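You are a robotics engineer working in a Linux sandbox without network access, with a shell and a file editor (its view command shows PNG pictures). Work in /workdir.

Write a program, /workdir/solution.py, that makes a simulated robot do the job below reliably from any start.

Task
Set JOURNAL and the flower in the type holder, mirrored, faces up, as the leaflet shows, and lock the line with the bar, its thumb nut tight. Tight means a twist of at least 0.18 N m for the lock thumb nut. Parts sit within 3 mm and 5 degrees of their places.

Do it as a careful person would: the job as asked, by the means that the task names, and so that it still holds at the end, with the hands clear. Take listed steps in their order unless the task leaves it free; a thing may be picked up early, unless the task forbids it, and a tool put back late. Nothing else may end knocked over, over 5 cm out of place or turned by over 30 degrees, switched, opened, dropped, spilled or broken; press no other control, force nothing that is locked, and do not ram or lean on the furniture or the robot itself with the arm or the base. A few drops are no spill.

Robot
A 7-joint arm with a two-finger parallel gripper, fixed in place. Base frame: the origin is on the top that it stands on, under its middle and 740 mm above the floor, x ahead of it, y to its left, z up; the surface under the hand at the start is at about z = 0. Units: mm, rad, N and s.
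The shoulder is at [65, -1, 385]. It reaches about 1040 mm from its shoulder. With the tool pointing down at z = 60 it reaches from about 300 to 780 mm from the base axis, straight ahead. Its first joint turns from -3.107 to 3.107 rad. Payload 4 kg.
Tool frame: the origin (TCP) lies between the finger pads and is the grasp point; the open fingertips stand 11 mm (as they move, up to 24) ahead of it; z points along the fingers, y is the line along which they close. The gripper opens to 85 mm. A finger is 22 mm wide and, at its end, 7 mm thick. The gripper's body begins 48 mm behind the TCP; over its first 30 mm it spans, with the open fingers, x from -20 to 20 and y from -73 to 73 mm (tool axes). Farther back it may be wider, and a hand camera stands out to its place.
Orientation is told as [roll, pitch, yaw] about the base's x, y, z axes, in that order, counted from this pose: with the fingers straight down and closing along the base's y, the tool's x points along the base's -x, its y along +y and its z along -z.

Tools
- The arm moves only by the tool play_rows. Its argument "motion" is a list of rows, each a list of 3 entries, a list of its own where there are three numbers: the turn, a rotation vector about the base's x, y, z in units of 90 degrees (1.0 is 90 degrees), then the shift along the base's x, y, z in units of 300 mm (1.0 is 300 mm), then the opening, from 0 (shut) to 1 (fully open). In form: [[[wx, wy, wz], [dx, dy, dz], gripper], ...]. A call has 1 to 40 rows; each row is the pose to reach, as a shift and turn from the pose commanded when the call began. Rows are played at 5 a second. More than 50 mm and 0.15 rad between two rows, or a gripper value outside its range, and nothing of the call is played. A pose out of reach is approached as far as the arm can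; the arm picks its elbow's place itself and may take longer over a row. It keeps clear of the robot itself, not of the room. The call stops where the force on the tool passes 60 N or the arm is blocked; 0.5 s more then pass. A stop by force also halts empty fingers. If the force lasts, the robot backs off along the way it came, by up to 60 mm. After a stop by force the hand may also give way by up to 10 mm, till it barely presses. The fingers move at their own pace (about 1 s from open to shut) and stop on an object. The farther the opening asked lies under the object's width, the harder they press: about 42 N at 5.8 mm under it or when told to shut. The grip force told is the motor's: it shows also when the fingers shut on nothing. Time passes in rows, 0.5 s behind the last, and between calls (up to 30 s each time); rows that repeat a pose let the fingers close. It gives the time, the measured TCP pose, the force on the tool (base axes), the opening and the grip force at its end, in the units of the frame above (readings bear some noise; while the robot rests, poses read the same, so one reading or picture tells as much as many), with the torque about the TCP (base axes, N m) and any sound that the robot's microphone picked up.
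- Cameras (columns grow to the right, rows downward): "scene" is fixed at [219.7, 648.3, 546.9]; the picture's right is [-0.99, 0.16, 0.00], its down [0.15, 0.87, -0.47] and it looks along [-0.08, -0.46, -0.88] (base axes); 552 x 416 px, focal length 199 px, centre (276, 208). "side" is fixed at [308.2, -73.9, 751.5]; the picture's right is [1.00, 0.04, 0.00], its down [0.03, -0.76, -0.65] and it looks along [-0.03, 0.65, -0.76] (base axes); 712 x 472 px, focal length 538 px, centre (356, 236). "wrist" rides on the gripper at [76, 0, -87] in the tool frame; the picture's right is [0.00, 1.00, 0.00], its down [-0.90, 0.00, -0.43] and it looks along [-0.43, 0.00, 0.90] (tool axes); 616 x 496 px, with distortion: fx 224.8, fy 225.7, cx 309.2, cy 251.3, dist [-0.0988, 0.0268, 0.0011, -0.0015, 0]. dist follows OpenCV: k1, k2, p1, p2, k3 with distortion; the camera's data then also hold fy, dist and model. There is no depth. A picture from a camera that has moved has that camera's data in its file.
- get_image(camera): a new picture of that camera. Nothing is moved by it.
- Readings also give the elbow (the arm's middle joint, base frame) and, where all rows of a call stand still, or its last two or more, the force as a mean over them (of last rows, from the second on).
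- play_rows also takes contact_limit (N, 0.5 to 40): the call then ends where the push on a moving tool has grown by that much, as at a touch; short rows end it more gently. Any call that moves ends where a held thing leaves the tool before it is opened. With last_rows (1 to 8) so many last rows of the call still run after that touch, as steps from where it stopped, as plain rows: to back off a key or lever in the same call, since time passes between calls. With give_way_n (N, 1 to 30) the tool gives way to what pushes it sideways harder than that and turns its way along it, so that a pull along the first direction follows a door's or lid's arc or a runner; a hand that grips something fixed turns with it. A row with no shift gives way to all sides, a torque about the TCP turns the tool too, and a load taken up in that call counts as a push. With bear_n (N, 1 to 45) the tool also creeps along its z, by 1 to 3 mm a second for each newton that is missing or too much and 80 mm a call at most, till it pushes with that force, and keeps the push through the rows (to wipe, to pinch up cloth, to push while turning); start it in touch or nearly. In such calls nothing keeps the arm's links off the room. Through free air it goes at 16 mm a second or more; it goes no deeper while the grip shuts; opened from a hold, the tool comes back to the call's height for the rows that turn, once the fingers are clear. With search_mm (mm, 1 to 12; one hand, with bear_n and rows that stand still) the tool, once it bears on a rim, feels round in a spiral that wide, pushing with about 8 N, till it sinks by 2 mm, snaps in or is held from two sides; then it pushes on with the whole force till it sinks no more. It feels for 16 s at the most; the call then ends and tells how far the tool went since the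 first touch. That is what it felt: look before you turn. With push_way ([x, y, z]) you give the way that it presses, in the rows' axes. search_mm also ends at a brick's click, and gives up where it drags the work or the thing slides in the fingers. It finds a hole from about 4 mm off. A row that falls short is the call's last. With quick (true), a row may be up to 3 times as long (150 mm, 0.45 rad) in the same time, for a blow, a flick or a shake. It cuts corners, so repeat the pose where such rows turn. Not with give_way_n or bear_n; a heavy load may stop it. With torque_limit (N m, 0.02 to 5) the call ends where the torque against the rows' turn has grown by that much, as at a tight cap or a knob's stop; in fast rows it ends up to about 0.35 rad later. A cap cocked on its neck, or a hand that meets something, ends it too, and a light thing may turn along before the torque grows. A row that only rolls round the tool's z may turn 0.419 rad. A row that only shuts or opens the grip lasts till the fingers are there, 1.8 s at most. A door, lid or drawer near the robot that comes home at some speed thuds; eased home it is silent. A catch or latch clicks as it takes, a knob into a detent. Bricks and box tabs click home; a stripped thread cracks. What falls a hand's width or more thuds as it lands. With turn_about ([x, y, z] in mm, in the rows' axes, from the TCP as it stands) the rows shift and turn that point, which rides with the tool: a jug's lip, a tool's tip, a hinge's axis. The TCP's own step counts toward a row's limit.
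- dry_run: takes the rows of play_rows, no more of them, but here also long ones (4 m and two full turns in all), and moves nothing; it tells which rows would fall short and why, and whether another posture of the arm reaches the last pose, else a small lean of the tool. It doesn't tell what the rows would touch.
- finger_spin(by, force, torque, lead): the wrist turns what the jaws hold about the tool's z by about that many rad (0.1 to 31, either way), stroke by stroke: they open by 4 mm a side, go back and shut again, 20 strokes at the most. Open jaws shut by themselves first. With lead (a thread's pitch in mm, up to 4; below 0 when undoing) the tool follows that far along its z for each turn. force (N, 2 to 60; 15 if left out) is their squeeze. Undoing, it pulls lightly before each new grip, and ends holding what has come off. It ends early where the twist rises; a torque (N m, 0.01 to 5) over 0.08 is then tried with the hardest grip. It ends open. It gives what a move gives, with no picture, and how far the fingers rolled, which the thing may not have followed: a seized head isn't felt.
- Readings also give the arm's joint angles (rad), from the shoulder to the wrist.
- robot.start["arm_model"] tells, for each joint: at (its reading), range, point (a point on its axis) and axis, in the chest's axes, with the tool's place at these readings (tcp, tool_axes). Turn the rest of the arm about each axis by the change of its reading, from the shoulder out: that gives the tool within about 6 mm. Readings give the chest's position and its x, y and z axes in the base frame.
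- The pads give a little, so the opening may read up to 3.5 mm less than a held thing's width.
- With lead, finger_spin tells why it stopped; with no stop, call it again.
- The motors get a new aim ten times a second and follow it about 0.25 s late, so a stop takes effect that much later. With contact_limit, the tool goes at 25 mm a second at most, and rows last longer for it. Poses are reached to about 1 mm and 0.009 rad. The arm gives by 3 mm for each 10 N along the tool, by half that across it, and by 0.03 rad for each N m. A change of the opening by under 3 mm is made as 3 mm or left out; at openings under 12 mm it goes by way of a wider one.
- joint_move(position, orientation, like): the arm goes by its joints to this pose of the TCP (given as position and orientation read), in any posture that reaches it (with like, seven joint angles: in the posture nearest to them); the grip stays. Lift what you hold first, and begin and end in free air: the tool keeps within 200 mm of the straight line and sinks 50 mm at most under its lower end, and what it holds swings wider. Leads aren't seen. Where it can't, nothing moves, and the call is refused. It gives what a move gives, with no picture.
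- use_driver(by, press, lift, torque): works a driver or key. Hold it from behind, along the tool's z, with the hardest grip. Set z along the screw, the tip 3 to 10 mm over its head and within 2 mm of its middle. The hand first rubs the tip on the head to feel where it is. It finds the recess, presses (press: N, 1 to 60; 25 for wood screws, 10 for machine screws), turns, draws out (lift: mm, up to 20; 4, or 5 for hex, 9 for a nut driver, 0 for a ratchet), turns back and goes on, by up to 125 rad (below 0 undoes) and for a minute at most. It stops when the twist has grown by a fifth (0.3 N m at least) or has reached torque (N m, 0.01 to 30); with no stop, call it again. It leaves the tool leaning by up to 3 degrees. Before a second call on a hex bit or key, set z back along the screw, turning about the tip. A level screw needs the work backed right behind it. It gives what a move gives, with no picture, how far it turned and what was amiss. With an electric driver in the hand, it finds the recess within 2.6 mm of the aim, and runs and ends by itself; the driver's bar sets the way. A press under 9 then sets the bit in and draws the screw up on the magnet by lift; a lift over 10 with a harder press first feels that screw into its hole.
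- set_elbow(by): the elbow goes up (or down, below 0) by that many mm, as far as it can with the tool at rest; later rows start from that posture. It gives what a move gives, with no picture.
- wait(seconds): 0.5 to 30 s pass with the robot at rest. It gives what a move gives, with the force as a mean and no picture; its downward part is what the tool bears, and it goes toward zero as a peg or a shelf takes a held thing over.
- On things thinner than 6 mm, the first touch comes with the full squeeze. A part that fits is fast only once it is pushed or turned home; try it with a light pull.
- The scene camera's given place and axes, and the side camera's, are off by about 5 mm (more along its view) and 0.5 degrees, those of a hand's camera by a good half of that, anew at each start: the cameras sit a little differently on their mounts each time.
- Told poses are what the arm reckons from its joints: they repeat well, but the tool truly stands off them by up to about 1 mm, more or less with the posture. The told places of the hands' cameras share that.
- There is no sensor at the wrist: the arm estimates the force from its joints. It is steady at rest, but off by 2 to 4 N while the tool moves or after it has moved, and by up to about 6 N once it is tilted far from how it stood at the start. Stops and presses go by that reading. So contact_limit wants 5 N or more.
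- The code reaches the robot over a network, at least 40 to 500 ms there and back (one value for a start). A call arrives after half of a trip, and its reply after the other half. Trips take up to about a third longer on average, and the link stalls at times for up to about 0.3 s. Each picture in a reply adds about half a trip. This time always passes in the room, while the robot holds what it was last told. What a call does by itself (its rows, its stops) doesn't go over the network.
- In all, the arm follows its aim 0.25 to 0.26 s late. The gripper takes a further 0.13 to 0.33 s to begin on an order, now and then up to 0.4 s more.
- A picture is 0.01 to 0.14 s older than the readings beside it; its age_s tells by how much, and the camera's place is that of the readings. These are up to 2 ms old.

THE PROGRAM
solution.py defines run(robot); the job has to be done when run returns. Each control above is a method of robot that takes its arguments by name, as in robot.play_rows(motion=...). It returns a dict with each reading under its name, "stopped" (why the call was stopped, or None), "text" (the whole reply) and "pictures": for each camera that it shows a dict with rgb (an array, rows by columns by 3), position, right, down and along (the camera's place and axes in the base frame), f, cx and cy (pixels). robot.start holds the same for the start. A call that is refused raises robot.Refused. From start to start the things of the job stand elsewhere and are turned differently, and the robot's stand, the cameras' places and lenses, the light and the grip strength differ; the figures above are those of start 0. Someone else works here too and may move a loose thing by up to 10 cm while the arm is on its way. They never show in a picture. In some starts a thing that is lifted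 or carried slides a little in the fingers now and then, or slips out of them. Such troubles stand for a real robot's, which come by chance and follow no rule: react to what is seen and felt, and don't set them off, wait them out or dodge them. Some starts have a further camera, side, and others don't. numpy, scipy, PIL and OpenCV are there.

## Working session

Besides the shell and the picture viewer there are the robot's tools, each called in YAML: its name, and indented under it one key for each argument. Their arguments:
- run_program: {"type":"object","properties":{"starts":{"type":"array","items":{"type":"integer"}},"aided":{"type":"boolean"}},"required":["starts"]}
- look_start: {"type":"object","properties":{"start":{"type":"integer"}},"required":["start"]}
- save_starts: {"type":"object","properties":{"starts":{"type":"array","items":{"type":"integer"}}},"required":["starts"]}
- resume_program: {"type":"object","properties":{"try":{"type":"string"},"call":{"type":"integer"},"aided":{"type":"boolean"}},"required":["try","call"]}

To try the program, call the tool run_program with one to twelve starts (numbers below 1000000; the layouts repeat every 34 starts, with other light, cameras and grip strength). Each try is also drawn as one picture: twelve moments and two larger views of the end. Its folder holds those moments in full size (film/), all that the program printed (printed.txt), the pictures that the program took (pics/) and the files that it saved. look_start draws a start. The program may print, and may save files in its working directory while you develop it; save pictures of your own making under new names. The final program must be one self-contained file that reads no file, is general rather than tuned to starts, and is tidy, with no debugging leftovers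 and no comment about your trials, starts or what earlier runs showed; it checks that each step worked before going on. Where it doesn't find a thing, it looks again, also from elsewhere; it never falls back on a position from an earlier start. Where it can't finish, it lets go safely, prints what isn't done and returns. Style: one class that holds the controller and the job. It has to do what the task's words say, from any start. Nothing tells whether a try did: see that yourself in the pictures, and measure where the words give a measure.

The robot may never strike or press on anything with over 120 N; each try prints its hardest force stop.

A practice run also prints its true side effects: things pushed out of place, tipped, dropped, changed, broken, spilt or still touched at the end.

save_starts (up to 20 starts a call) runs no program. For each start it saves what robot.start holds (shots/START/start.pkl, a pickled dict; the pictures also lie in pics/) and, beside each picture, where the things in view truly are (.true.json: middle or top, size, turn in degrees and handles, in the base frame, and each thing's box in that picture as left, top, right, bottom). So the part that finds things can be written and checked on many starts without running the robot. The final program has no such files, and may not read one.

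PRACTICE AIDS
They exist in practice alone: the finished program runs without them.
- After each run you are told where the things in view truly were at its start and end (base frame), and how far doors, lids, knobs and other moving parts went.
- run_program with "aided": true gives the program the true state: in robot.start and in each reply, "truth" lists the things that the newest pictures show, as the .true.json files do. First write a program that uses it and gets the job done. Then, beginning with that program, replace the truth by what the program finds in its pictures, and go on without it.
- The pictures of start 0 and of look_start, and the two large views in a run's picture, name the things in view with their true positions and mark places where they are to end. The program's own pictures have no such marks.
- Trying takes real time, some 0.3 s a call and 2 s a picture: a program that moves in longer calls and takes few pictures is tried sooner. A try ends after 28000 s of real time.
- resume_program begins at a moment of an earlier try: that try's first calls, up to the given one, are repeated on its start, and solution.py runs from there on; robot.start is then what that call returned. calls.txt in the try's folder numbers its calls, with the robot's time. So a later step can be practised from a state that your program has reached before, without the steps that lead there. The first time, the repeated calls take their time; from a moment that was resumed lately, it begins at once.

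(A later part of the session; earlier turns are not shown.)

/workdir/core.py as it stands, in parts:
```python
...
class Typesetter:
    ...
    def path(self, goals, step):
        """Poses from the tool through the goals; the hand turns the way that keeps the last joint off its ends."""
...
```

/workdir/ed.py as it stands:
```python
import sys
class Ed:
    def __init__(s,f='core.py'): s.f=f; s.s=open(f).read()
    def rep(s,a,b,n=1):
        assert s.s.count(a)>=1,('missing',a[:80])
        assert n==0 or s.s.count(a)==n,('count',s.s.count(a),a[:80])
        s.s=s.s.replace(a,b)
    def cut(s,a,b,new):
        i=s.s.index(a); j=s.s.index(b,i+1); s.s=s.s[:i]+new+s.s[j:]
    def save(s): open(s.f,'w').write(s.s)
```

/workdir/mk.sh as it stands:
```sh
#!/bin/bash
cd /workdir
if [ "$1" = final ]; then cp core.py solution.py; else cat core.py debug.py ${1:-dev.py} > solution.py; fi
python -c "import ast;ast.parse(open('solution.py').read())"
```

```bash
cd /workdir; cat dev_nut.py; sed -n 1,45p debug.py
```

```text
_t = Typesetter.todo
Typesetter.todo = lambda self: [n for n in _t(self) if n in ('bar', 'nut')]


# ======== debug appendix
import pickle, builtins, time, inspect, traceback
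np.set_printoptions(precision=2, suppress=True, linewidth=200)
def log(*a):
    with open("log.txt", "a") as f: builtins.print(*a, file=f)
def ps(T): return '(%.1f %.1f %.1f|%.1f t%.1f)' % (*T[:3, 3], np.degrees(yaw_of(T)), np.degrees(np.arccos(min(1, abs(T[2, 2])))))
TN = {n: 'letter %s type' % n.lower() for n in 'JOURNALDET'}; TN.update(flower='flower type', bar='lock bar', nut='lock thumb nut')
LIMIT = 900
class Spy:
    def __init__(s, r): s.r = r; s.start = r.start; s.Refused = r.Refused; s.n = 0; s.truth = {}; s.pic = 0; s.job = None
    def __getattr__(s, name):
        f = getattr(s.r, name)
        def g(**kw):
            assert s.n < LIMIT, 'limit'
            r = f(**kw); s.n += 1
            who = '<'.join([x.function for x in inspect.stack(0)[1:8] if x.function not in ('move', 'play', 'go', 'fgo', 'work', 'look', 'run', '<module>', 'w', 'dlook', '<genexpr>', 'step', 'handle', 'deliver', 'view_from')][:2])
            for t in r.get('truth') or []: s.truth[t['name']] = t
            if name == 'get_image':
                s.pic += 1; s.raw = r; log(s.n, 'pic', s.pic, who)
            elif name == 'dry_run':
                if 'every row is in reach' not in r['text']: log(s.n, 'dry', r['text'][:200].replace('\n', ' '))
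            else:
                ex = [l[:200] for l in r['text'].split('\n') if l.split(':')[0] not in ('time_s','position','orientation','wrist_force','torque','opening','gripper_force','joint angles','elbow','chest position','chest axes',"joints allow a turn about the tool's z of",'stops so far','mean force')]
                e = ''
                if name == 'play_rows': e = 'e' + str(np.round(np.array(r['position']) - s.job.tool[:3, 3] - 300 * np.array(kw['motion'][-1][1]), 1))
                log(s.n, '%.0fs' % r['time_s'], name if name != 'play_rows' else '', who, r['position'], e, 'F', r['wrist_force'], 'o', r['opening'], r['gripper_force'], 'j %.1f %.1f %.1f j7 %.1f' % (r['joint angles'][2], *r['joint angles'][4:]), 'el', np.round(r['elbow']), ex or '')
            return r
        return g
_look = Typesetter.look
def dlook(self, *a, **k):
    v = _look(self, *a, **k); d = {k: x for k, x in vars(v).items() if k != 'tint'}; d['truth'] = self.robot.raw.get('truth')
    d.update(holder=self.holder, cmd=self.tool, held=None if self.held is None else self.held.copy(), places=dict(self.places), case=self.case, mount=self.mount, mount_error=self.mount_error, table=getattr(self, 'table', None), part=getattr(self, 'part', None), who=[x.function for x in inspect.stack(0)[1:3] if x.function != 'view_from'][0])
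    pickle.dump(d, open('v%03d.pkl' % self.robot.pic, 'wb')); return v
Typesetter.look = dlook
_fit = fit_holder
def fit_holder(views, holder):
    r = _fit(views, holder); log('FIT', ps(r[0]), 'mount', r[1][:3, 3], turn_of(r[1]) * 1000, 'agree %.2f' % r[2]); return r
_refine = refine
LAST = []
def refine(*a, **k):
    r = _refine(*a, **k); LAST.append(round(float(r.score), 2)); return r
def truths(self): return {t['name']: t for t in self.robot.raw.get('truth') or []}
def tpose(t): return upright(np.array(t['centre'][:2] + [t['foot_top_z'][0]]), np.radians(t['yaw']))
```

```bash
cd /workdir && grep "===== nut" -A75 runs/055_start35279/log.txt | sed 's/ j -*[0-9].*el \[[^]]*\]//; s/ e\[[^]]*\]//' | grep -v "pic \|SUSPECTS" | cut -c1-190 | head -64
```

```text
===== nut
189 292s  travel<search [462.1, 144.6, 180.4] F [-1.0, 1.1, -1.9] o 26.4 0.1 
192 294s  travel<inspect [327.4, 242.1, 104.7] F [-1.2, 0.2, -2.0] o 26.4 0.0 
   INSPECT False [0.4, 0.38, 0.28, 0.28] None None
195 297s  travel<search [309.0, 89.4, 179.9] F [-2.9, 1.3, -0.9] o 26.4 0.1 
198 299s  travel<search [319.1, 24.4, 181.2] F [-1.2, -0.2, -1.6] o 26.4 0.1 
201 301s  travel<inspect [217.4, 62.7, 126.0] F [-0.1, 0.5, -1.2] o 26.4 0.0 
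204 304s  travel<end_views [379.7, 66.0, 111.9] F [0.1, -0.7, -2.0] o 26.4 0.0 
   INSPECT True [0.96, 0.96, 0.84, 0.84] None None
   SEARCH nut (-250.9 -84.2 -0.0|179.1 t0.0) missing [] None
   PLAN nut (-0.4 -0.2 28.8|-150.0 t17.2) STAGE
207 308s  travel [243.3, 72.8, 108.1] F [-1.5, 0.6, -1.7] o 40.3 0.1 
   SIGHT nut True [0.88, 0.99] (-250.9 -83.9 -0.0|179.3 t0.0) 
209 311s  feel<pick [254.9, 78.8, 66.9] F [-0.6, 0.6, 0.3] o 40.3 0.1 
210 314s  feel<pick [244.6, 72.9, 28.7] F [0.0, -0.7, 0.5] o 40.3 0.0 
211 316s  set_grip<pick [244.7, 72.9, 28.8] F [0.2, -0.7, 0.7] o 24.3 33.8 
   FREE_SPOT (-64.7 -156.8 -0.0|150.1 t0.0) (430.5 -0.0 28.8|0.0 t17.2)
213 319s  carry<put_down [430.9, -0.4, 43.3] F [0.0, 0.4, -1.6] o 24.3 33.5 
214 321s  feel<lower [430.4, -0.0, 28.9] F [-0.9, 1.2, -1.1] o 24.3 33.5 ["stopped in row 7: the force on the tool changed by as much as was asked; the commanded pose now lies on the row's l
215 322s  lower<put_down [430.4, 0.1, 28.9] F [-1.8, 0.9, -0.9] o 24.3 33.3 
   LOWER 0.1
216 324s  set_grip<let_go [430.4, 0.1, 28.9] F [-1.8, 0.8, -0.8] o 34.4 0.1 
217 325s  let_go<put_down [438.0, 0.0, 103.0] F [-0.6, 1.1, -0.4] o 34.4 0.1 
   PLAN nut (0.0 0.0 26.6|-150.0 t0.0) fits
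219 327s  travel [405.2, -0.2, 101.8] F [-2.1, 1.9, -0.9] o 40.3 0.0 
   SIGHT nut True [0.95, 0.97] (-64.8 -156.1 -0.0|149.2 t0.0) 
221 330s  feel<pick [429.6, 0.5, 66.7] F [-0.3, 0.8, -0.3] o 40.3 0.0 
222 333s  feel<pick [430.0, 0.5, 26.5] F [-3.6, 1.2, -0.8] o 40.3 0.1 
223 334s  set_grip<pick [430.0, 0.5, 26.7] F [-3.5, 1.3, -0.4] o 24.3 33.8 
224 338s  carry<carry_beside [425.0, 95.1, 64.2] F [-1.9, 0.6, 1.2] o 24.3 34.1 
225 339s  carry<onto_stud [424.0, 117.8, 96.5] F [-0.7, 0.2, -0.7] o 0.0 22.4 ['stopped in row 4: the held thing left the tool; the commanded pose is now the measured one']
227 343s  travel<search [390.4, 106.8, 179.7] F [-1.6, 0.7, -1.5] o 0.0 23.9 
230 345s  travel<inspect [364.2, 59.9, 105.4] F [-2.1, 2.5, -0.9] o 0.0 24.0 
233 349s  travel<end_views [573.9, 14.3, 95.4] F [-1.6, 0.2, -2.7] o 0.0 23.3 
236 355s  travel<end_views [304.0, 134.4, 94.9] F [-0.1, 1.4, -1.3] o 0.0 24.5 
   INSPECT True [0.87, 0.87, 0.85, 0.84] None None
   SEARCH nut (-55.7 -82.4 -0.0|-179.3 t0.0) missing [] None
   PLAN nut (0.0 0.0 26.6|-165.0 t0.0) fits
239 360s  travel [415.4, 67.9, 101.1] F [-1.4, 0.5, -1.9] o 40.0 0.0 
   SIGHT nut True [0.93, 0.97] (-56.1 -82.2 -0.0|-178.2 t0.0) 
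241 363s  feel<pick [438.3, 74.5, 66.7] F [-2.3, -0.6, 1.1] o 40.0 0.1 
242 365s  feel<pick [439.0, 74.8, 26.8] F [-2.4, -0.9, -1.4] o 40.0 0.0 
243 367s  set_grip<pick [438.8, 74.8, 26.7] F [-2.4, -0.9, -1.5] o 24.8 33.5 
244 369s  carry<carry_beside [435.3, 79.9, 64.8] F [-0.5, 0.8, -1.4] o 0.0 26.9 ['stopped in row 5: the held thing left the tool; the commanded pose is now the measured one']
246 371s  travel<search [400.9, 72.5, 180.4] F [-0.1, -0.1, -1.0] o 0.0 27.1 
249 373s  travel<inspect [340.7, 81.1, 104.9] F [0.0, 1.0, 0.3] o 0.0 27.3 
252 376s  travel<end_views [548.8, 41.4, 95.1] F [-1.8, 0.2, -1.5] o 0.0 27.3 
255 382s  travel<end_views [278.6, 162.3, 94.5] F [-1.9, 1.0, -0.3] o 0.0 27.0 
   INSPECT True [0.97, 0.97, 0.85, 0.85] None None
   SEARCH nut (-80.9 -54.6 -0.0|-179.4 t0.0) missing [] None
257 dry would fall short: row 24, 25, 26 (row 24: joint 7 at its end (1 is at the shoulder); short by 1.0 mm and 0.524 rad; another posture of the arm reaches the last pose)
   PLAN nut (0.0 0.0 26.6|90.0 t0.0) fits
259 386s  travel [414.1, 126.6, 101.6] F [-2.3, 0.1, -0.8] o 40.0 0.1 
```

run_program:
  starts: [306032,309127,312188,315283,318378,321473,324568,327663,330758,333853,336948,340043]

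```text
start 306032: the program ran to its end; ended at 840 s after 364 calls; force stops 0; side effects: none; picture: runs/056_start306032/film.png
truly, at the start (base frame, mm): letter j type middle [799.0, 190.0, 17.0], turned -32.0 degrees; letter o type middle [735.0, 174.0, 17.0], turned -32.0 degrees; letter u type middle [670.0, 158.0, 17.0], turned -32.0 degrees; letter r type middle [774.0, 149.0, 17.0], turned -32.0 degrees; letter n type middle [696.0, 198.0, 17.0], turned -32.0 degrees; letter a type middle [683.0, 263.0, 17.0], turned -32.0 degrees; letter l type middle [657.0, 223.0, 17.0], turned -32.0 degrees; flower type middle [709.0, 133.0, 17.0], turned -32.0 degrees; lock bar middle [309.0, 341.0, 5.0], turned -60.0 degrees; lock thumb nut middle [315.0, 133.0, 6.0], turned -39.0 degrees; leaflet middle [505.0, 501.0, 133.0], turned 2.0 degrees; letter t type middle [631.0, 182.0, 17.0], turned -32.0 degrees; letter d type middle [722.0, 239.0, 17.0], turned -32.0 degrees; foil proof board middle [90.0, 436.0, 2.0], turned 6.0 degrees; type case middle [715.0, 186.0, 6.0], turned -32.0 degrees
truly, at the end (base frame, mm): letter j type middle [532.0, 206.0, 52.0], turned 0.0 degrees; letter o type middle [518.0, 206.0, 52.0], turned 0.0 degrees; letter u type middle [502.0, 206.0, 52.0], turned 0.0 degrees; letter r type middle [488.0, 206.0, 52.0], turned 0.0 degrees; letter n type middle [473.0, 206.0, 52.0], turned 0.0 degrees; letter a type middle [456.0, 206.0, 52.0], turned 0.0 degrees; letter l type middle [441.0, 206.0, 52.0], turned 0.0 degrees; flower type middle [426.0, 206.0, 52.0], turned 0.0 degrees; lock bar middle [385.0, 206.0, 44.0], turned 0.0 degrees; lock thumb nut middle [375.0, 206.0, 55.0], turned -68.0 degrees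; letter t type middle [631.0, 182.0, 17.0], turned -32.0 degrees; leaflet middle [505.0, 501.0, 133.0], turned 2.0 degrees; letter d type middle [722.0, 239.0, 17.0], turned -32.0 degrees; type case middle [715.0, 186.0, 6.0], turned -32.0 degrees; letter e type middle [760.0, 214.0, 17.0], turned -32.0 degrees

start 309127: the program ran to its end; ended at 723 s after 303 calls; force stops 0; side effects: none; picture: runs/056_start309127/film.png
truly, at the start (base frame, mm): letter j type middle [304.0, -750.0, 17.0], turned -94.0 degrees; letter o type middle [259.0, -701.0, 17.0], turned -94.0 degrees; letter u type middle [214.0, -653.0, 17.0], turned -94.0 degrees; letter r type middle [256.0, -747.0, 17.0], turned -94.0 degrees; letter n type middle [262.0, -656.0, 17.0], turned -94.0 degrees; letter a type middle [312.0, -613.0, 17.0], turned -94.0 degrees; letter l type middle [265.0, -610.0, 17.0], turned -94.0 degrees; flower type middle [211.0, -698.0, 17.0], turned -94.0 degrees; lock bar middle [157.0, -212.0, 5.0], turned 139.0 degrees; lock thumb nut middle [394.0, -344.0, 6.0], turned 78.0 degrees; foil proof board middle [486.0, -40.0, 2.0], turned -84.0 degrees; leaflet middle [568.0, -505.0, 133.0], turned -91.0 degrees
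truly, at the end (base frame, mm): letter j type middle [256.0, -482.0, 52.0], turned -90.0 degrees; letter o type middle [256.0, -468.0, 52.0], turned -90.0 degrees; letter u type middle [256.0, -453.0, 52.0], turned -90.0 degrees; letter r type middle [256.0, -438.0, 52.0], turned -89.0 degrees; letter n type middle [256.0, -423.0, 52.0], turned -90.0 degrees; letter a type middle [256.0, -406.0, 52.0], turned -90.0 degrees; letter l type middle [256.0, -391.0, 52.0], turned -90.0 degrees; flower type middle [256.0, -376.0, 52.0], turned -90.0 degrees; lock bar middle [256.0, -334.0, 44.0], turned -90.0 degrees; lock thumb nut middle [256.0, -325.0, 55.0], turned 107.0 degrees; letter t type middle [217.0, -607.0, 17.0], turned -94.0 degrees; letter d type middle [310.0, -659.0, 17.0], turned -94.0 degrees; leaflet middle [568.0, -505.0, 133.0], turned -91.0 degrees; type case middle [260.0, -678.0, 6.0], turned -94.0 degrees; letter e type middle [307.0, -704.0, 17.0], turned -94.0 degrees

start 312188: the program ran to its end; ended at 922 s after 336 calls; force stops 0; side effects: none; picture: runs/056_start312188/film.png
truly, at the start (base frame, mm): letter j type middle [385.0, 717.0, 17.0], turned 30.0 degrees; letter o type middle [369.0, 653.0, 17.0], turned 30.0 degrees; letter u type middle [353.0, 588.0, 17.0], turned 30.0 degrees; letter r type middle [409.0, 676.0, 17.0], turned 30.0 degrees; letter n type middle [329.0, 630.0, 17.0], turned 30.0 degrees; letter a type middle [265.0, 649.0, 17.0], turned 30.0 degrees; letter l type middle [289.0, 607.0, 17.0], turned 30.0 degrees; flower type middle [393.0, 611.0, 17.0], turned 30.0 degrees; lock bar middle [142.0, 234.0, 5.0], turned 85.0 degrees; lock thumb nut middle [75.0, 278.0, 6.0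], turned 124.0 degrees; leaflet middle [-15.0, 686.0, 133.0], turned 53.0 degrees; letter t type middle [313.0, 565.0, 17.0], turned 30.0 degrees; letter d type middle [305.0, 672.0, 17.0], turned 30.0 degrees; type case middle [349.0, 641.0, 6.0], turned 30.0 degrees; letter e type middle [345.0, 695.0, 17.0], turned 30.0 degrees
truly, at the end (base frame, mm): letter j type middle [160.0, 522.0, 52.0], turned 45.0 degrees; letter o type middle [150.0, 513.0, 52.0], turned 45.0 degrees; letter u type middle [139.0, 501.0, 52.0], turned 45.0 degrees; letter r type middle [129.0, 491.0, 52.0], turned 45.0 degrees; letter n type middle [118.0, 480.0, 52.0], turned 45.0 degrees; letter a type middle [106.0, 468.0, 52.0], turned 45.0 degrees; letter l type middle [95.0, 458.0, 52.0], turned 45.0 degrees; flower type middle [84.0, 447.0, 52.0], turned 45.0 degrees; lock bar middle [56.0, 418.0, 44.0], turned 45.0 degrees; lock thumb nut middle [49.0, 411.0, 55.0], turned -31.0 degrees; leaflet middle [-15.0, 686.0, 133.0], turned 53.0 degrees; letter t type middle [313.0, 565.0, 17.0], turned 30.0 degrees; letter d type middle [305.0, 672.0, 17.0], turned 30.0 degrees; type case middle [349.0, 641.0, 6.0], turned 30.0 degrees; letter e type middle [345.0, 694.0, 17.0], turned 30.0 degrees

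start 315283: the program ran to its end; ended at 692 s after 303 calls; force stops 0; side effects: none; picture: runs/056_start315283/film.png
truly, at the start (base frame, mm): letter j type middle [802.0, 202.0, 17.0], turned -30.0 degrees; letter o type middle [738.0, 184.0, 17.0], turned -30.0 degrees; letter u type middle [674.0, 166.0, 17.0], turned -30.0 degrees; letter r type middle [778.0, 161.0, 17.0], turned -30.0 degrees; letter n type middle [699.0, 207.0, 17.0], turned -30.0 degrees; letter a type middle [683.0, 272.0, 17.0], turned -30.0 degrees; letter l type middle [659.0, 231.0, 17.0], turned -30.0 degrees; flower type middle [714.0, 143.0, 17.0], turned -30.0 degrees; lock bar middle [263.0, 191.0, 5.0], turned 122.0 degrees; lock thumb nut middle [291.0, 286.0, 6.0], turned -11.0 degrees; letter t type middle [635.0, 189.0, 17.0], turned -30.0 degrees; type case middle [718.0, 196.0, 6.0], turned -30.0 degrees; letter d type middle [723.0, 249.0, 17.0], turned -30.0 degrees; letter e type middle [763.0, 225.0, 17.0], turned -30.0 degrees
truly, at the end (base frame, mm): letter j type middle [532.0, 207.0, 52.0], turned 0.0 degrees; letter o type middle [518.0, 206.0, 52.0], turned 0.0 degrees; letter u type middle [502.0, 207.0, 52.0], turned 0.0 degrees; letter r type middle [488.0, 206.0, 52.0], turned 0.0 degrees; letter n type middle [473.0, 206.0, 52.0], turned 0.0 degrees; letter a type middle [456.0, 206.0, 52.0], turned 0.0 degrees; letter l type middle [441.0, 207.0, 52.0], turned 0.0 degrees; flower type middle [425.0, 206.0, 52.0], turned 0.0 degrees; lock bar middle [385.0, 206.0, 44.0], turned 0.0 degrees; lock thumb nut middle [375.0, 206.0, 55.0], turned 24.0 degrees; leaflet middle [459.0, 457.0, 133.0], turned -7.0 degrees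; letter t type middle [635.0, 189.0, 17.0], turned -30.0 degrees; letter d type middle [723.0, 249.0, 17.0], turned -30.0 degrees; type case middle [718.0, 196.0, 6.0], turned -30.0 degrees; letter e type middle [763.0, 225.0, 17.0], turned -30.0 degrees

start 318378: the program ran to its end; ended at 784 s after 311 calls; force stops 0; side effects: none; picture: runs/056_start318378/film.png
truly, at the start (base frame, mm): letter j type middle [767.0, 202.0, 17.0], turned -15.0 degrees; letter o type middle [710.0, 168.0, 17.0], turned -15.0 degrees; letter u type middle [653.0, 133.0, 17.0], turned -15.0 degrees; letter r type middle [755.0, 156.0, 17.0], turned -15.0 degrees; letter n type middle [666.0, 180.0, 17.0], turned -15.0 degrees; letter a type middle [634.0, 238.0, 17.0], turned -15.0 degrees; letter l type middle [621.0, 192.0, 17.0], turned -15.0 degrees; flower type middle [698.0, 122.0, 17.0], turned -15.0 degrees; lock bar middle [225.0, 294.0, 5.0], turned -67.0 degrees; lock thumb nut middle [253.0, 37.0, 6.0], turned 86.0 degrees; leaflet middle [499.0, 485.0, 133.0], turned 10.0 degrees; foil proof board middle [40.0, 486.0, 2.0], turned 6.0 degrees
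truly, at the end (base frame, mm): letter j type middle [482.0, 256.0, 52.0], turned 0.0 degrees; letter o type middle [468.0, 256.0, 52.0], turned 0.0 degrees; letter u type middle [452.0, 256.0, 52.0], turned 0.0 degrees; letter r type middle [438.0, 256.0, 52.0], turned 0.0 degrees; letter n type middle [423.0, 256.0, 52.0], turned 0.0 degrees; letter a type middle [407.0, 256.0, 52.0], turned 0.0 degrees; letter l type middle [392.0, 256.0, 52.0], turned 0.0 degrees; flower type middle [376.0, 256.0, 52.0], turned 0.0 degrees; lock bar middle [334.0, 256.0, 44.0], turned 0.0 degrees; lock thumb nut middle [325.0, 256.0, 55.0], turned 161.0 degrees; leaflet middle [499.0, 485.0, 133.0], turned 10.0 degrees; letter t type middle [609.0, 145.0, 17.0], turned -15.0 degrees; letter d type middle [678.0, 226.0, 17.0], turned -15.0 degrees; type case middle [688.0, 174.0, 6.0], turned -15.0 degrees; letter e type middle [723.0, 214.0, 17.0], turned -15.0 degrees

start 321473: the program ran to its end; ended at 861 s after 372 calls; force stops 0; side effects: none; picture: runs/056_start321473/film.png
truly, at the start (base frame, mm): letter j type middle [816.0, 293.0, 17.0], turned -7.0 degrees; letter o type middle [764.0, 251.0, 17.0], turned -7.0 degrees; letter u type middle [712.0, 209.0, 17.0], turned -7.0 degrees; letter r type middle [810.0, 245.0, 17.0], turned -7.0 degrees; letter n type middle [718.0, 257.0, 17.0], turned -7.0 degrees; letter a type middle [679.0, 310.0, 17.0], turned -7.0 degrees; letter l type middle [673.0, 263.0, 17.0], turned -7.0 degrees; flower type middle [758.0, 203.0, 17.0], turned -7.0 degrees; lock bar middle [460.0, 85.0, 5.0], turned 35.0 degrees; lock thumb nut middle [519.0, 321.0, 6.0], turned -157.0 degrees; leaflet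 middle [466.0, 537.0, 133.0], turned 3.0 degrees; foil proof board middle [140.0, 486.0, 2.0], turned 6.0 degrees
truly, at the end (base frame, mm): letter j type middle [582.0, 256.0, 52.0], turned 0.0 degrees; letter o type middle [568.0, 256.0, 52.0], turned 0.0 degrees; letter u type middle [553.0, 256.0, 52.0], turned 0.0 degrees; letter r type middle [538.0, 256.0, 52.0], turned 0.0 degrees; letter n type middle [523.0, 256.0, 52.0], turned 0.0 degrees; letter a type middle [506.0, 256.0, 52.0], turned 0.0 degrees; letter l type middle [491.0, 256.0, 52.0], turned 0.0 degrees; flower type middle [476.0, 256.0, 52.0], turned 0.0 degrees; lock bar middle [435.0, 256.0, 44.0], turned 0.0 degrees; lock thumb nut middle [425.0, 256.0, 55.0], turned -146.0 degrees; letter t type middle [667.0, 215.0, 17.0], turned -7.0 degrees; leaflet middle [466.0, 537.0, 133.0], turned 3.0 degrees; letter d type middle [725.0, 304.0, 17.0], turned -7.0 degrees; type case middle [741.0, 254.0, 6.0], turned -7.0 degrees; letter e type middle [770.0, 299.0, 17.0], turned -7.0 degrees

start 324568: the program ran to its end; ended at 667 s after 293 calls; force stops 0; side effects: none; picture: runs/056_start324568/film.png
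truly, at the start (base frame, mm): letter j type middle [711.0, 194.0, 17.0], turned -29.0 degrees; letter o type middle [648.0, 175.0, 17.0], turned -29.0 degrees; letter u type middle [584.0, 156.0, 17.0], turned -29.0 degrees; letter r type middle [688.0, 152.0, 17.0], turned -29.0 degrees; letter n type middle [608.0, 198.0, 17.0], turned -29.0 degrees; letter a type middle [591.0, 262.0, 17.0], turned -29.0 degrees; letter l type middle [568.0, 220.0, 17.0], turned -29.0 degrees; flower type middle [624.0, 133.0, 17.0], turned -29.0 degrees; lock bar middle [355.0, 157.0, 5.0], turned -17.0 degrees; lock thumb nut middle [303.0, 360.0, 6.0], turned 114.0 degrees; letter t type middle [544.0, 178.0, 17.0], turned -29.0 degrees; letter d type middle [631.0, 239.0, 17.0], turned -29.0 degrees; type case middle [628.0, 186.0, 6.0], turned -29.0 degrees; leaflet middle [457.0, 599.0, 133.0], turned -1.0 degrees; letter e type middle [671.0, 217.0, 17.0], turned -29.0 degrees
truly, at the end (base frame, mm): letter j type middle [482.0, 256.0, 52.0], turned 0.0 degrees; letter o type middle [468.0, 256.0, 52.0], turned 0.0 degrees; letter u type middle [453.0, 256.0, 52.0], turned 0.0 degrees; letter r type middle [438.0, 256.0, 52.0], turned 0.0 degrees; letter n type middle [423.0, 256.0, 52.0], turned 0.0 degrees; letter a type middle [406.0, 256.0, 52.0], turned 0.0 degrees; letter l type middle [391.0, 257.0, 52.0], turned 0.0 degrees; flower type middle [376.0, 256.0, 52.0], turned 0.0 degrees; lock bar middle [335.0, 256.0, 44.0], turned 0.0 degrees; lock thumb nut middle [325.0, 256.0, 55.0], turned 138.0 degrees; letter t type middle [544.0, 178.0, 17.0], turned -29.0 degrees; letter d type middle [631.0, 239.0, 17.0], turned -29.0 degrees; type case middle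 [628.0, 186.0, 6.0], turned -29.0 degrees; letter e type middle [671.0, 217.0, 17.0], turned -29.0 degrees; leaflet middle [457.0, 599.0, 133.0], turned -1.0 degrees

start 327663: the program ran to its end; ended at 671 s after 299 calls; force stops 0; side effects: none; picture: runs/056_start327663/film.png
truly, at the start (base frame, mm): letter j type middle [853.0, 189.0, 17.0], turned -29.0 degrees; letter o type middle [789.0, 169.0, 17.0], turned -29.0 degrees; letter u type middle [726.0, 149.0, 17.0], turned -29.0 degrees; letter r type middle [830.0, 147.0, 17.0], turned -29.0 degrees; letter n type middle [749.0, 191.0, 17.0], turned -29.0 degrees; letter a type middle [732.0, 256.0, 17.0], turned -29.0 degrees; letter l type middle [709.0, 214.0, 17.0], turned -29.0 degrees; flower type middle [766.0, 127.0, 17.0], turned -29.0 degrees; lock bar middle [239.0, 218.0, 5.0], turned -116.0 degrees; lock thumb nut middle [426.0, 274.0, 6.0], turned -16.0 degrees; letter t type middle [686.0, 172.0, 17.0], turned -29.0 degrees; leaflet middle [541.0, 475.0, 133.0], turned -14.0 degrees; letter d type middle [772.0, 233.0, 17.0], turned -29.0 degrees; type case middle [769.0, 180.0, 6.0], turned -29.0 degrees
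truly, at the end (base frame, mm): letter j type middle [582.0, 207.0, 52.0], turned 0.0 degrees; letter o type middle [568.0, 206.0, 52.0], turned 0.0 degrees; letter u type middle [553.0, 206.0, 52.0], turned 0.0 degrees; letter r type middle [538.0, 207.0, 52.0], turned 0.0 degrees; letter n type middle [523.0, 206.0, 52.0], turned 0.0 degrees; letter a type middle [506.0, 206.0, 52.0], turned 0.0 degrees; letter l type middle [491.0, 207.0, 52.0], turned 0.0 degrees; flower type middle [475.0, 207.0, 52.0], turned 0.0 degrees; lock bar middle [434.0, 207.0, 44.0], turned 0.0 degrees; lock thumb nut middle [425.0, 206.0, 55.0], turned -6.0 degrees; letter t type middle [686.0, 172.0, 17.0], turned -29.0 degrees; leaflet middle [541.0, 475.0, 133.0], turned -14.0 degrees; letter d type middle [772.0, 233.0, 17.0], turned -29.0 degrees; type case middle [769.0, 180.0, 6.0], turned -29.0 degrees; letter e type middle [813.0, 211.0, 17.0], turned -29.0 degrees

start 330758: the program ran to its end; ended at 967 s after 408 calls; force stops 0; side effects: none; picture: runs/056_start330758/film.png
truly, at the start (base frame, mm): letter j type middle [749.0, 215.0, 17.0], turned -17.0 degrees; letter o type middle [691.0, 183.0, 17.0], turned -17.0 degrees; letter u type middle [633.0, 150.0, 17.0], turned -17.0 degrees; letter r type middle [735.0, 169.0, 17.0], turned -17.0 degrees; letter n type middle [647.0, 196.0, 17.0], turned -17.0 degrees; letter a type middle [617.0, 256.0, 17.0], turned -17.0 degrees; letter l type middle [603.0, 210.0, 17.0], turned -17.0 degrees; flower type middle [677.0, 137.0, 17.0], turned -17.0 degrees; lock bar middle [375.0, 395.0, 5.0], turned 135.0 degrees; lock thumb nut middle [171.0, 206.0, 6.0], turned -169.0 degrees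; letter t type middle [589.0, 164.0, 17.0], turned -17.0 degrees; letter d type middle [661.0, 242.0, 17.0], turned -17.0 degrees; leaflet middle [400.0, 548.0, 133.0], turned -3.0 degrees; type case middle [669.0, 189.0, 6.0], turned -17.0 degrees; letter e type middle [705.0, 228.0, 17.0], turned -17.0 degrees
truly, at the end (base frame, mm): letter j type middle [482.0, 206.0, 52.0], turned 0.0 degrees; letter o type middle [468.0, 206.0, 52.0], turned 0.0 degrees; letter u type middle [452.0, 206.0, 52.0], turned 0.0 degrees; letter r type middle [438.0, 207.0, 52.0], turned 0.0 degrees; letter n type middle [423.0, 207.0, 52.0], turned 0.0 degrees; letter a type middle [406.0, 207.0, 52.0], turned 0.0 degrees; letter l type middle [390.0, 206.0, 52.0], turned 0.0 degrees; flower type middle [375.0, 207.0, 52.0], turned 0.0 degrees; lock bar middle [334.0, 206.0, 44.0], turned 0.0 degrees; lock thumb nut middle [325.0, 206.0, 55.0], turned -145.0 degrees; letter t type middle [589.0, 164.0, 17.0], turned -17.0 degrees; letter d type middle [661.0, 242.0, 17.0], turned -17.0 degrees; type case middle [669.0, 189.0, 6.0], turned -17.0 degrees; leaflet middle [400.0, 548.0, 133.0], turned -3.0 degrees; letter e type middle [705.0, 228.0, 17.0], turned -17.0 degrees

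start 333853: the program ran to its end; ended at 738 s after 324 calls; force stops 0; side effects: none; picture: runs/056_start333853/film.png
truly, at the start (base frame, mm): letter j type middle [776.0, 308.0, 17.0], turned 5.0 degrees; letter o type middle [734.0, 256.0, 17.0], turned 5.0 degrees; letter u type middle [692.0, 204.0, 17.0], turned 5.0 degrees; letter r type middle [780.0, 260.0, 17.0], turned 5.0 degrees; letter n type middle [688.0, 252.0, 17.0], turned 5.0 degrees; letter a type middle [639.0, 296.0, 17.0], turned 5.0 degrees; letter l type middle [643.0, 249.0, 17.0], turned 5.0 degrees; flower type middle [738.0, 208.0, 17.0], turned 5.0 degrees; lock bar middle [194.0, 326.0, 5.0], turned -140.0 degrees; lock thumb nut middle [420.0, 180.0, 6.0], turned 142.0 degrees; foil proof board middle [90.0, 486.0, 2.0], turned 6.0 degrees
truly, at the end (base frame, mm): letter j type middle [532.0, 256.0, 52.0], turned 0.0 degrees; letter o type middle [518.0, 256.0, 52.0], turned 0.0 degrees; letter u type middle [502.0, 257.0, 52.0], turned 0.0 degrees; letter r type middle [488.0, 257.0, 52.0], turned 0.0 degrees; letter n type middle [473.0, 257.0, 52.0], turned 0.0 degrees; letter a type middle [456.0, 257.0, 52.0], turned 0.0 degrees; letter l type middle [441.0, 257.0, 52.0], turned 0.0 degrees; flower type middle [426.0, 257.0, 52.0], turned 0.0 degrees; lock bar middle [384.0, 256.0, 44.0], turned 0.0 degrees; lock thumb nut middle [375.0, 256.0, 55.0], turned -167.0 degrees; letter t type middle [646.0, 201.0, 17.0], turned 5.0 degrees; letter d type middle [684.0, 300.0, 17.0], turned 5.0 degrees; leaflet middle [574.0, 535.0, 133.0], turned 15.0 degrees; type case middle [711.0, 254.0, 6.0], turned 5.0 degrees; letter e type middle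 [730.0, 304.0, 17.0], turned 5.0 degrees

start 336948: the program ran to its end; ended at 815 s after 354 calls; force stops 0; side effects: none; picture: runs/056_start336948/film.png
truly, at the start (base frame, mm): letter j type middle [748.0, 303.0, 17.0], turned -15.0 degrees; letter o type middle [691.0, 269.0, 17.0], turned -15.0 degrees; letter u type middle [634.0, 234.0, 17.0], turned -15.0 degrees; letter r type middle [736.0, 256.0, 17.0], turned -15.0 degrees; letter n type middle [647.0, 281.0, 17.0], turned -15.0 degrees; letter a type middle [615.0, 339.0, 17.0], turned -15.0 degrees; letter l type middle [603.0, 293.0, 17.0], turned -15.0 degrees; flower type middle [679.0, 222.0, 17.0], turned -15.0 degrees; lock bar middle [419.0, 329.0, 5.0], turned -170.0 degrees; lock thumb nut middle [346.0, 36.0, 6.0], turned -93.0 degrees; leaflet middle [390.0, 531.0, 133.0], turned -4.0 degrees; foil proof board middle [40.0, 436.0, 2.0], turned 6.0 degrees
truly, at the end (base frame, mm): letter j type middle [482.0, 207.0, 52.0], turned 0.0 degrees; letter o type middle [468.0, 206.0, 52.0], turned 0.0 degrees; letter u type middle [453.0, 207.0, 52.0], turned 0.0 degrees; letter r type middle [438.0, 207.0, 52.0], turned 0.0 degrees; letter n type middle [423.0, 206.0, 52.0], turned 0.0 degrees; letter a type middle [406.0, 206.0, 52.0], turned 0.0 degrees; letter l type middle [391.0, 206.0, 52.0], turned 1.0 degrees; flower type middle [376.0, 206.0, 52.0], turned 1.0 degrees; lock bar middle [334.0, 206.0, 44.0], turned 0.0 degrees; lock thumb nut middle [325.0, 206.0, 55.0], turned -18.0 degrees; letter t type middle [590.0, 247.0, 17.0], turned -15.0 degrees; leaflet middle [390.0, 531.0, 133.0], turned -4.0 degrees; letter d type middle [660.0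, 327.0, 17.0], turned -15.0 degrees; type case middle [669.0, 275.0, 6.0], turned -15.0 degrees; letter e type middle [704.0, 315.0, 17.0], turned -15.0 degrees

start 340043: the program ran to its end; ended at 732 s after 322 calls; force stops 0; side effects: none; picture: runs/056_start340043/film.png
truly, at the start (base frame, mm): letter j type middle [698.0, 342.0, 17.0], turned 34.0 degrees; letter o type middle [687.0, 277.0, 17.0], turned 34.0 degrees; letter u type middle [675.0, 211.0, 17.0], turned 34.0 degrees; letter r type middle [725.0, 302.0, 17.0], turned 34.0 degrees; letter n type middle [648.0, 251.0, 17.0], turned 34.0 degrees; letter a type middle [583.0, 266.0, 17.0], turned 34.0 degrees; letter l type middle [610.0, 226.0, 17.0], turned 34.0 degrees; flower type middle [713.0, 237.0, 17.0], turned 34.0 degrees; lock bar middle [408.0, 336.0, 5.0], turned 9.0 degrees; lock thumb nut middle [371.0, 112.0, 6.0], turned 67.0 degrees; letter t type middle [636.0, 186.0, 17.0], turned 34.0 degrees; letter d type middle [622.0, 291.0, 17.0], turned 34.0 degrees; type case middle [667.0, 264.0, 6.0], turned 34.0 degrees; letter e type middle [660.0, 317.0, 17.0], turned 34.0 degrees; leaflet middle [378.0, 538.0, 133.0], turned 5.0 degrees
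truly, at the end (base frame, mm): letter j type middle [482.0, 256.0, 52.0], turned 0.0 degrees; letter o type middle [468.0, 256.0, 52.0], turned 1.0 degrees; letter u type middle [453.0, 256.0, 52.0], turned 1.0 degrees; letter r type middle [438.0, 256.0, 52.0], turned 0.0 degrees; letter n type middle [423.0, 256.0, 52.0], turned 0.0 degrees; letter a type middle [406.0, 256.0, 52.0], turned 0.0 degrees; letter l type middle [391.0, 256.0, 52.0], turned 0.0 degrees; flower type middle [375.0, 256.0, 52.0], turned 0.0 degrees; lock bar middle [335.0, 256.0, 44.0], turned 0.0 degrees; lock thumb nut middle [325.0, 256.0, 55.0], turned 144.0 degrees; leaflet middle [378.0, 538.0, 133.0], turned 5.0 degrees; letter d type middle [622.0, 291.0, 17.0], turned 34.0 degrees; letter t type middle [636.0, 186.0, 17.0], turned 34.0 degrees; letter e type middle [660.0, 317.0, 17.0], turned 34.0 degrees; type case middle [667.0, 264.0, 6.0], turned 34.0 degrees
```

```bash
cd /workdir; python summ.py 056 | sed 's/ttt*/t+/g'; cat runs/056*/printed.txt; for d in runs/056*; do echo $d $(grep "set_grip<tighten" $d/log.txt | head -1 | sed 's/.* o //' | cut -c1-10) $(grep finger_spin $d/log.txt | wc -l) $(grep finger_spin $d/log.txt | tail -1 | sed 's/.*rolled//' | cut -c1-50); done
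```

```text
056_start306032 J:Sp O:p U:p R:p N:xx?Spp A:p L:p flo:p!iSpgiSpgSpd1 bar:p[-20.1]d1 nut:p[-5.1]t+TTd1 | END [] cpu 63 
056_start309127 J:Sp O:p!Sp U:p R:pp N:p A:p L:p flo:p bar:p[-19.9] nut:p[-4.9]t+TT | END [] cpu 24 
056_start312188 J:Sp O:p U:p R:pp N:p A:p L:p flo:p bar:RpgRp[-20.2]d1 nut:p[-5.1]t+TtT | END [] cpu 21 
056_start315283 J:Sp O:p U:c?Sp R:p N:p A:p L:p flo:p bar:p[-20.1] nut:p[-4.9]t+TT | END [] cpu 30 
056_start318378 J:Sp O:p U:p R:p N:p A:p L:p flo:p bar:p[-19.6] nut:pg[-0.1]p[-4.8]t+TT | END [] cpu 22 
056_start321473 J:Sp O:p U:p R:p!Sp!S?S?pgSp N:p A:p L:p flo:p bar:p!iSp[-20.1] nut:p[-4.8]t+TT | END [] cpu 38 
056_start324568 J:Sp O:p U:p R:p N:p A:p L:xx?Sp flo:p bar:p[-19.9] nut:p[-4.8]t+TT | END [] cpu 31 
056_start327663 J:Sp O:p U:p R:pp N:p A:p L:p flo:p bar:iSp[-20.3] nut:p[-5.1]t+TT | END [] cpu 23 
056_start330758 J:Sp!Sp O:p U:p R:xx?Sp!iSpgiSpg[3.5]Sppd1 N:p A:p L:p flo:p bar:p[-19.2] nut:iiiiSpg[-0.0]p[-4.5]t+TT | END [] cpu 51 
056_start333853 J:Sp O:p U:p R:p[2.5]p N:p A:p L:p flo:p!Spp bar:iSp[-20.0] nut:p[-4.6]t+TT | END [] cpu 32 
056_start336948 J:Spp O:p U:p R:p N:p A:p L:p flo:p bar:p[-20.4] nut:p!iSxp?iSpg[0.4]p[-4.6]t+TTd1 | END [] cpu 25 
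056_start340043 J:Sp O:pp U:p!Sp R:p N:p A:p L:p flo:p[2.4] bar:p[-20.5] nut:p[-4.7]t+TT | END [] cpu 31 
runs/056_start306032 24.1 43.9 16 : 0.017', 'strokes: 2', 'stopped: the twist at the
runs/056_start309127 24.0 36.5 16 : 0.017', 'strokes: 2', 'stopped: the twist at the
runs/056_start312188 24.4 21.0 17 : 2.182', 'strokes: 6', 'stopped: the twist at the
runs/056_start315283 24.1 32.1 16 : 0.035', 'strokes: 2', 'stopped: the twist at the
runs/056_start318378 24.8 28.2 16 : 0.035', 'strokes: 2', 'stopped: the twist at the
runs/056_start321473 24.7 23.1 16 : 0.017', 'strokes: 2', 'stopped: the twist at the
runs/056_start324568 24.5 44.4 16 : 0.017', 'strokes: 2', 'stopped: the twist at the
runs/056_start327663 24.9 42.3 16 : 0.035', 'strokes: 2', 'stopped: the twist at the
runs/056_start330758 24.8 35.6 16 : 0.017', 'strokes: 2', 'stopped: the twist at the
runs/056_start333853 24.8 40.2 16 : 0.0', 'strokes: 2', 'stopped: the twist at the w
runs/056_start336948 25.0 28.2 16 : 1.361', 'strokes: 4', 'stopped: the twist at the
runs/056_start340043 24.9 24.3 16 : 0.035', 'strokes: 2', 'stopped: the twist at the
```

```bash
cd /workdir && cat > /tmp/e.py <<'EOF'
import sys; sys.path.insert(0,'/workdir')
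from ed import Ed
e=Ed()
e.rep('''        except Slip:
            self.places[self.part], self.held, self.line_checked''','''        except Slip:
            print("A part has slipped from the fingers; looking for it.")
            self.places[self.part], self.held, self.line_checked''')
e.save()
EOF
python /tmp/e.py && cp core.py core_v14.py && ./mk.sh final
awk 'length>120' solution.py; grep -n -i "debug\|pickle\|truth\|trial\|todo:\|fixme" solution.py; python - <<'EOF'
import ast,re
src=open('/workdir/solution.py').read(); t=ast.parse(src)
names=[n.name for n in ast.walk(t) if isinstance(n,(ast.FunctionDef,ast.ClassDef))]
names+=[x.id for n in t.body if isinstance(n,ast.Assign) for tg in n.targets for x in ast.walk(tg) if isinstance(x,ast.Name)]
names+=[a.asname or a.name for n in t.body if isinstance(n,(ast.Import,ast.ImportFrom)) for a in n.names]
print('used once:',[n for n in set(names) if len(re.findall(r'\b'+n+r'\b',src))<2])
print([34*(20000+313*k)+(3*k+1)%34 for k in range(12)])
EOF
```

```text
used once: ['__init__']
[680001, 690646, 701291, 711936, 722581, 733226, 743871, 754516, 765161, 775806, 786451, 797062]
```

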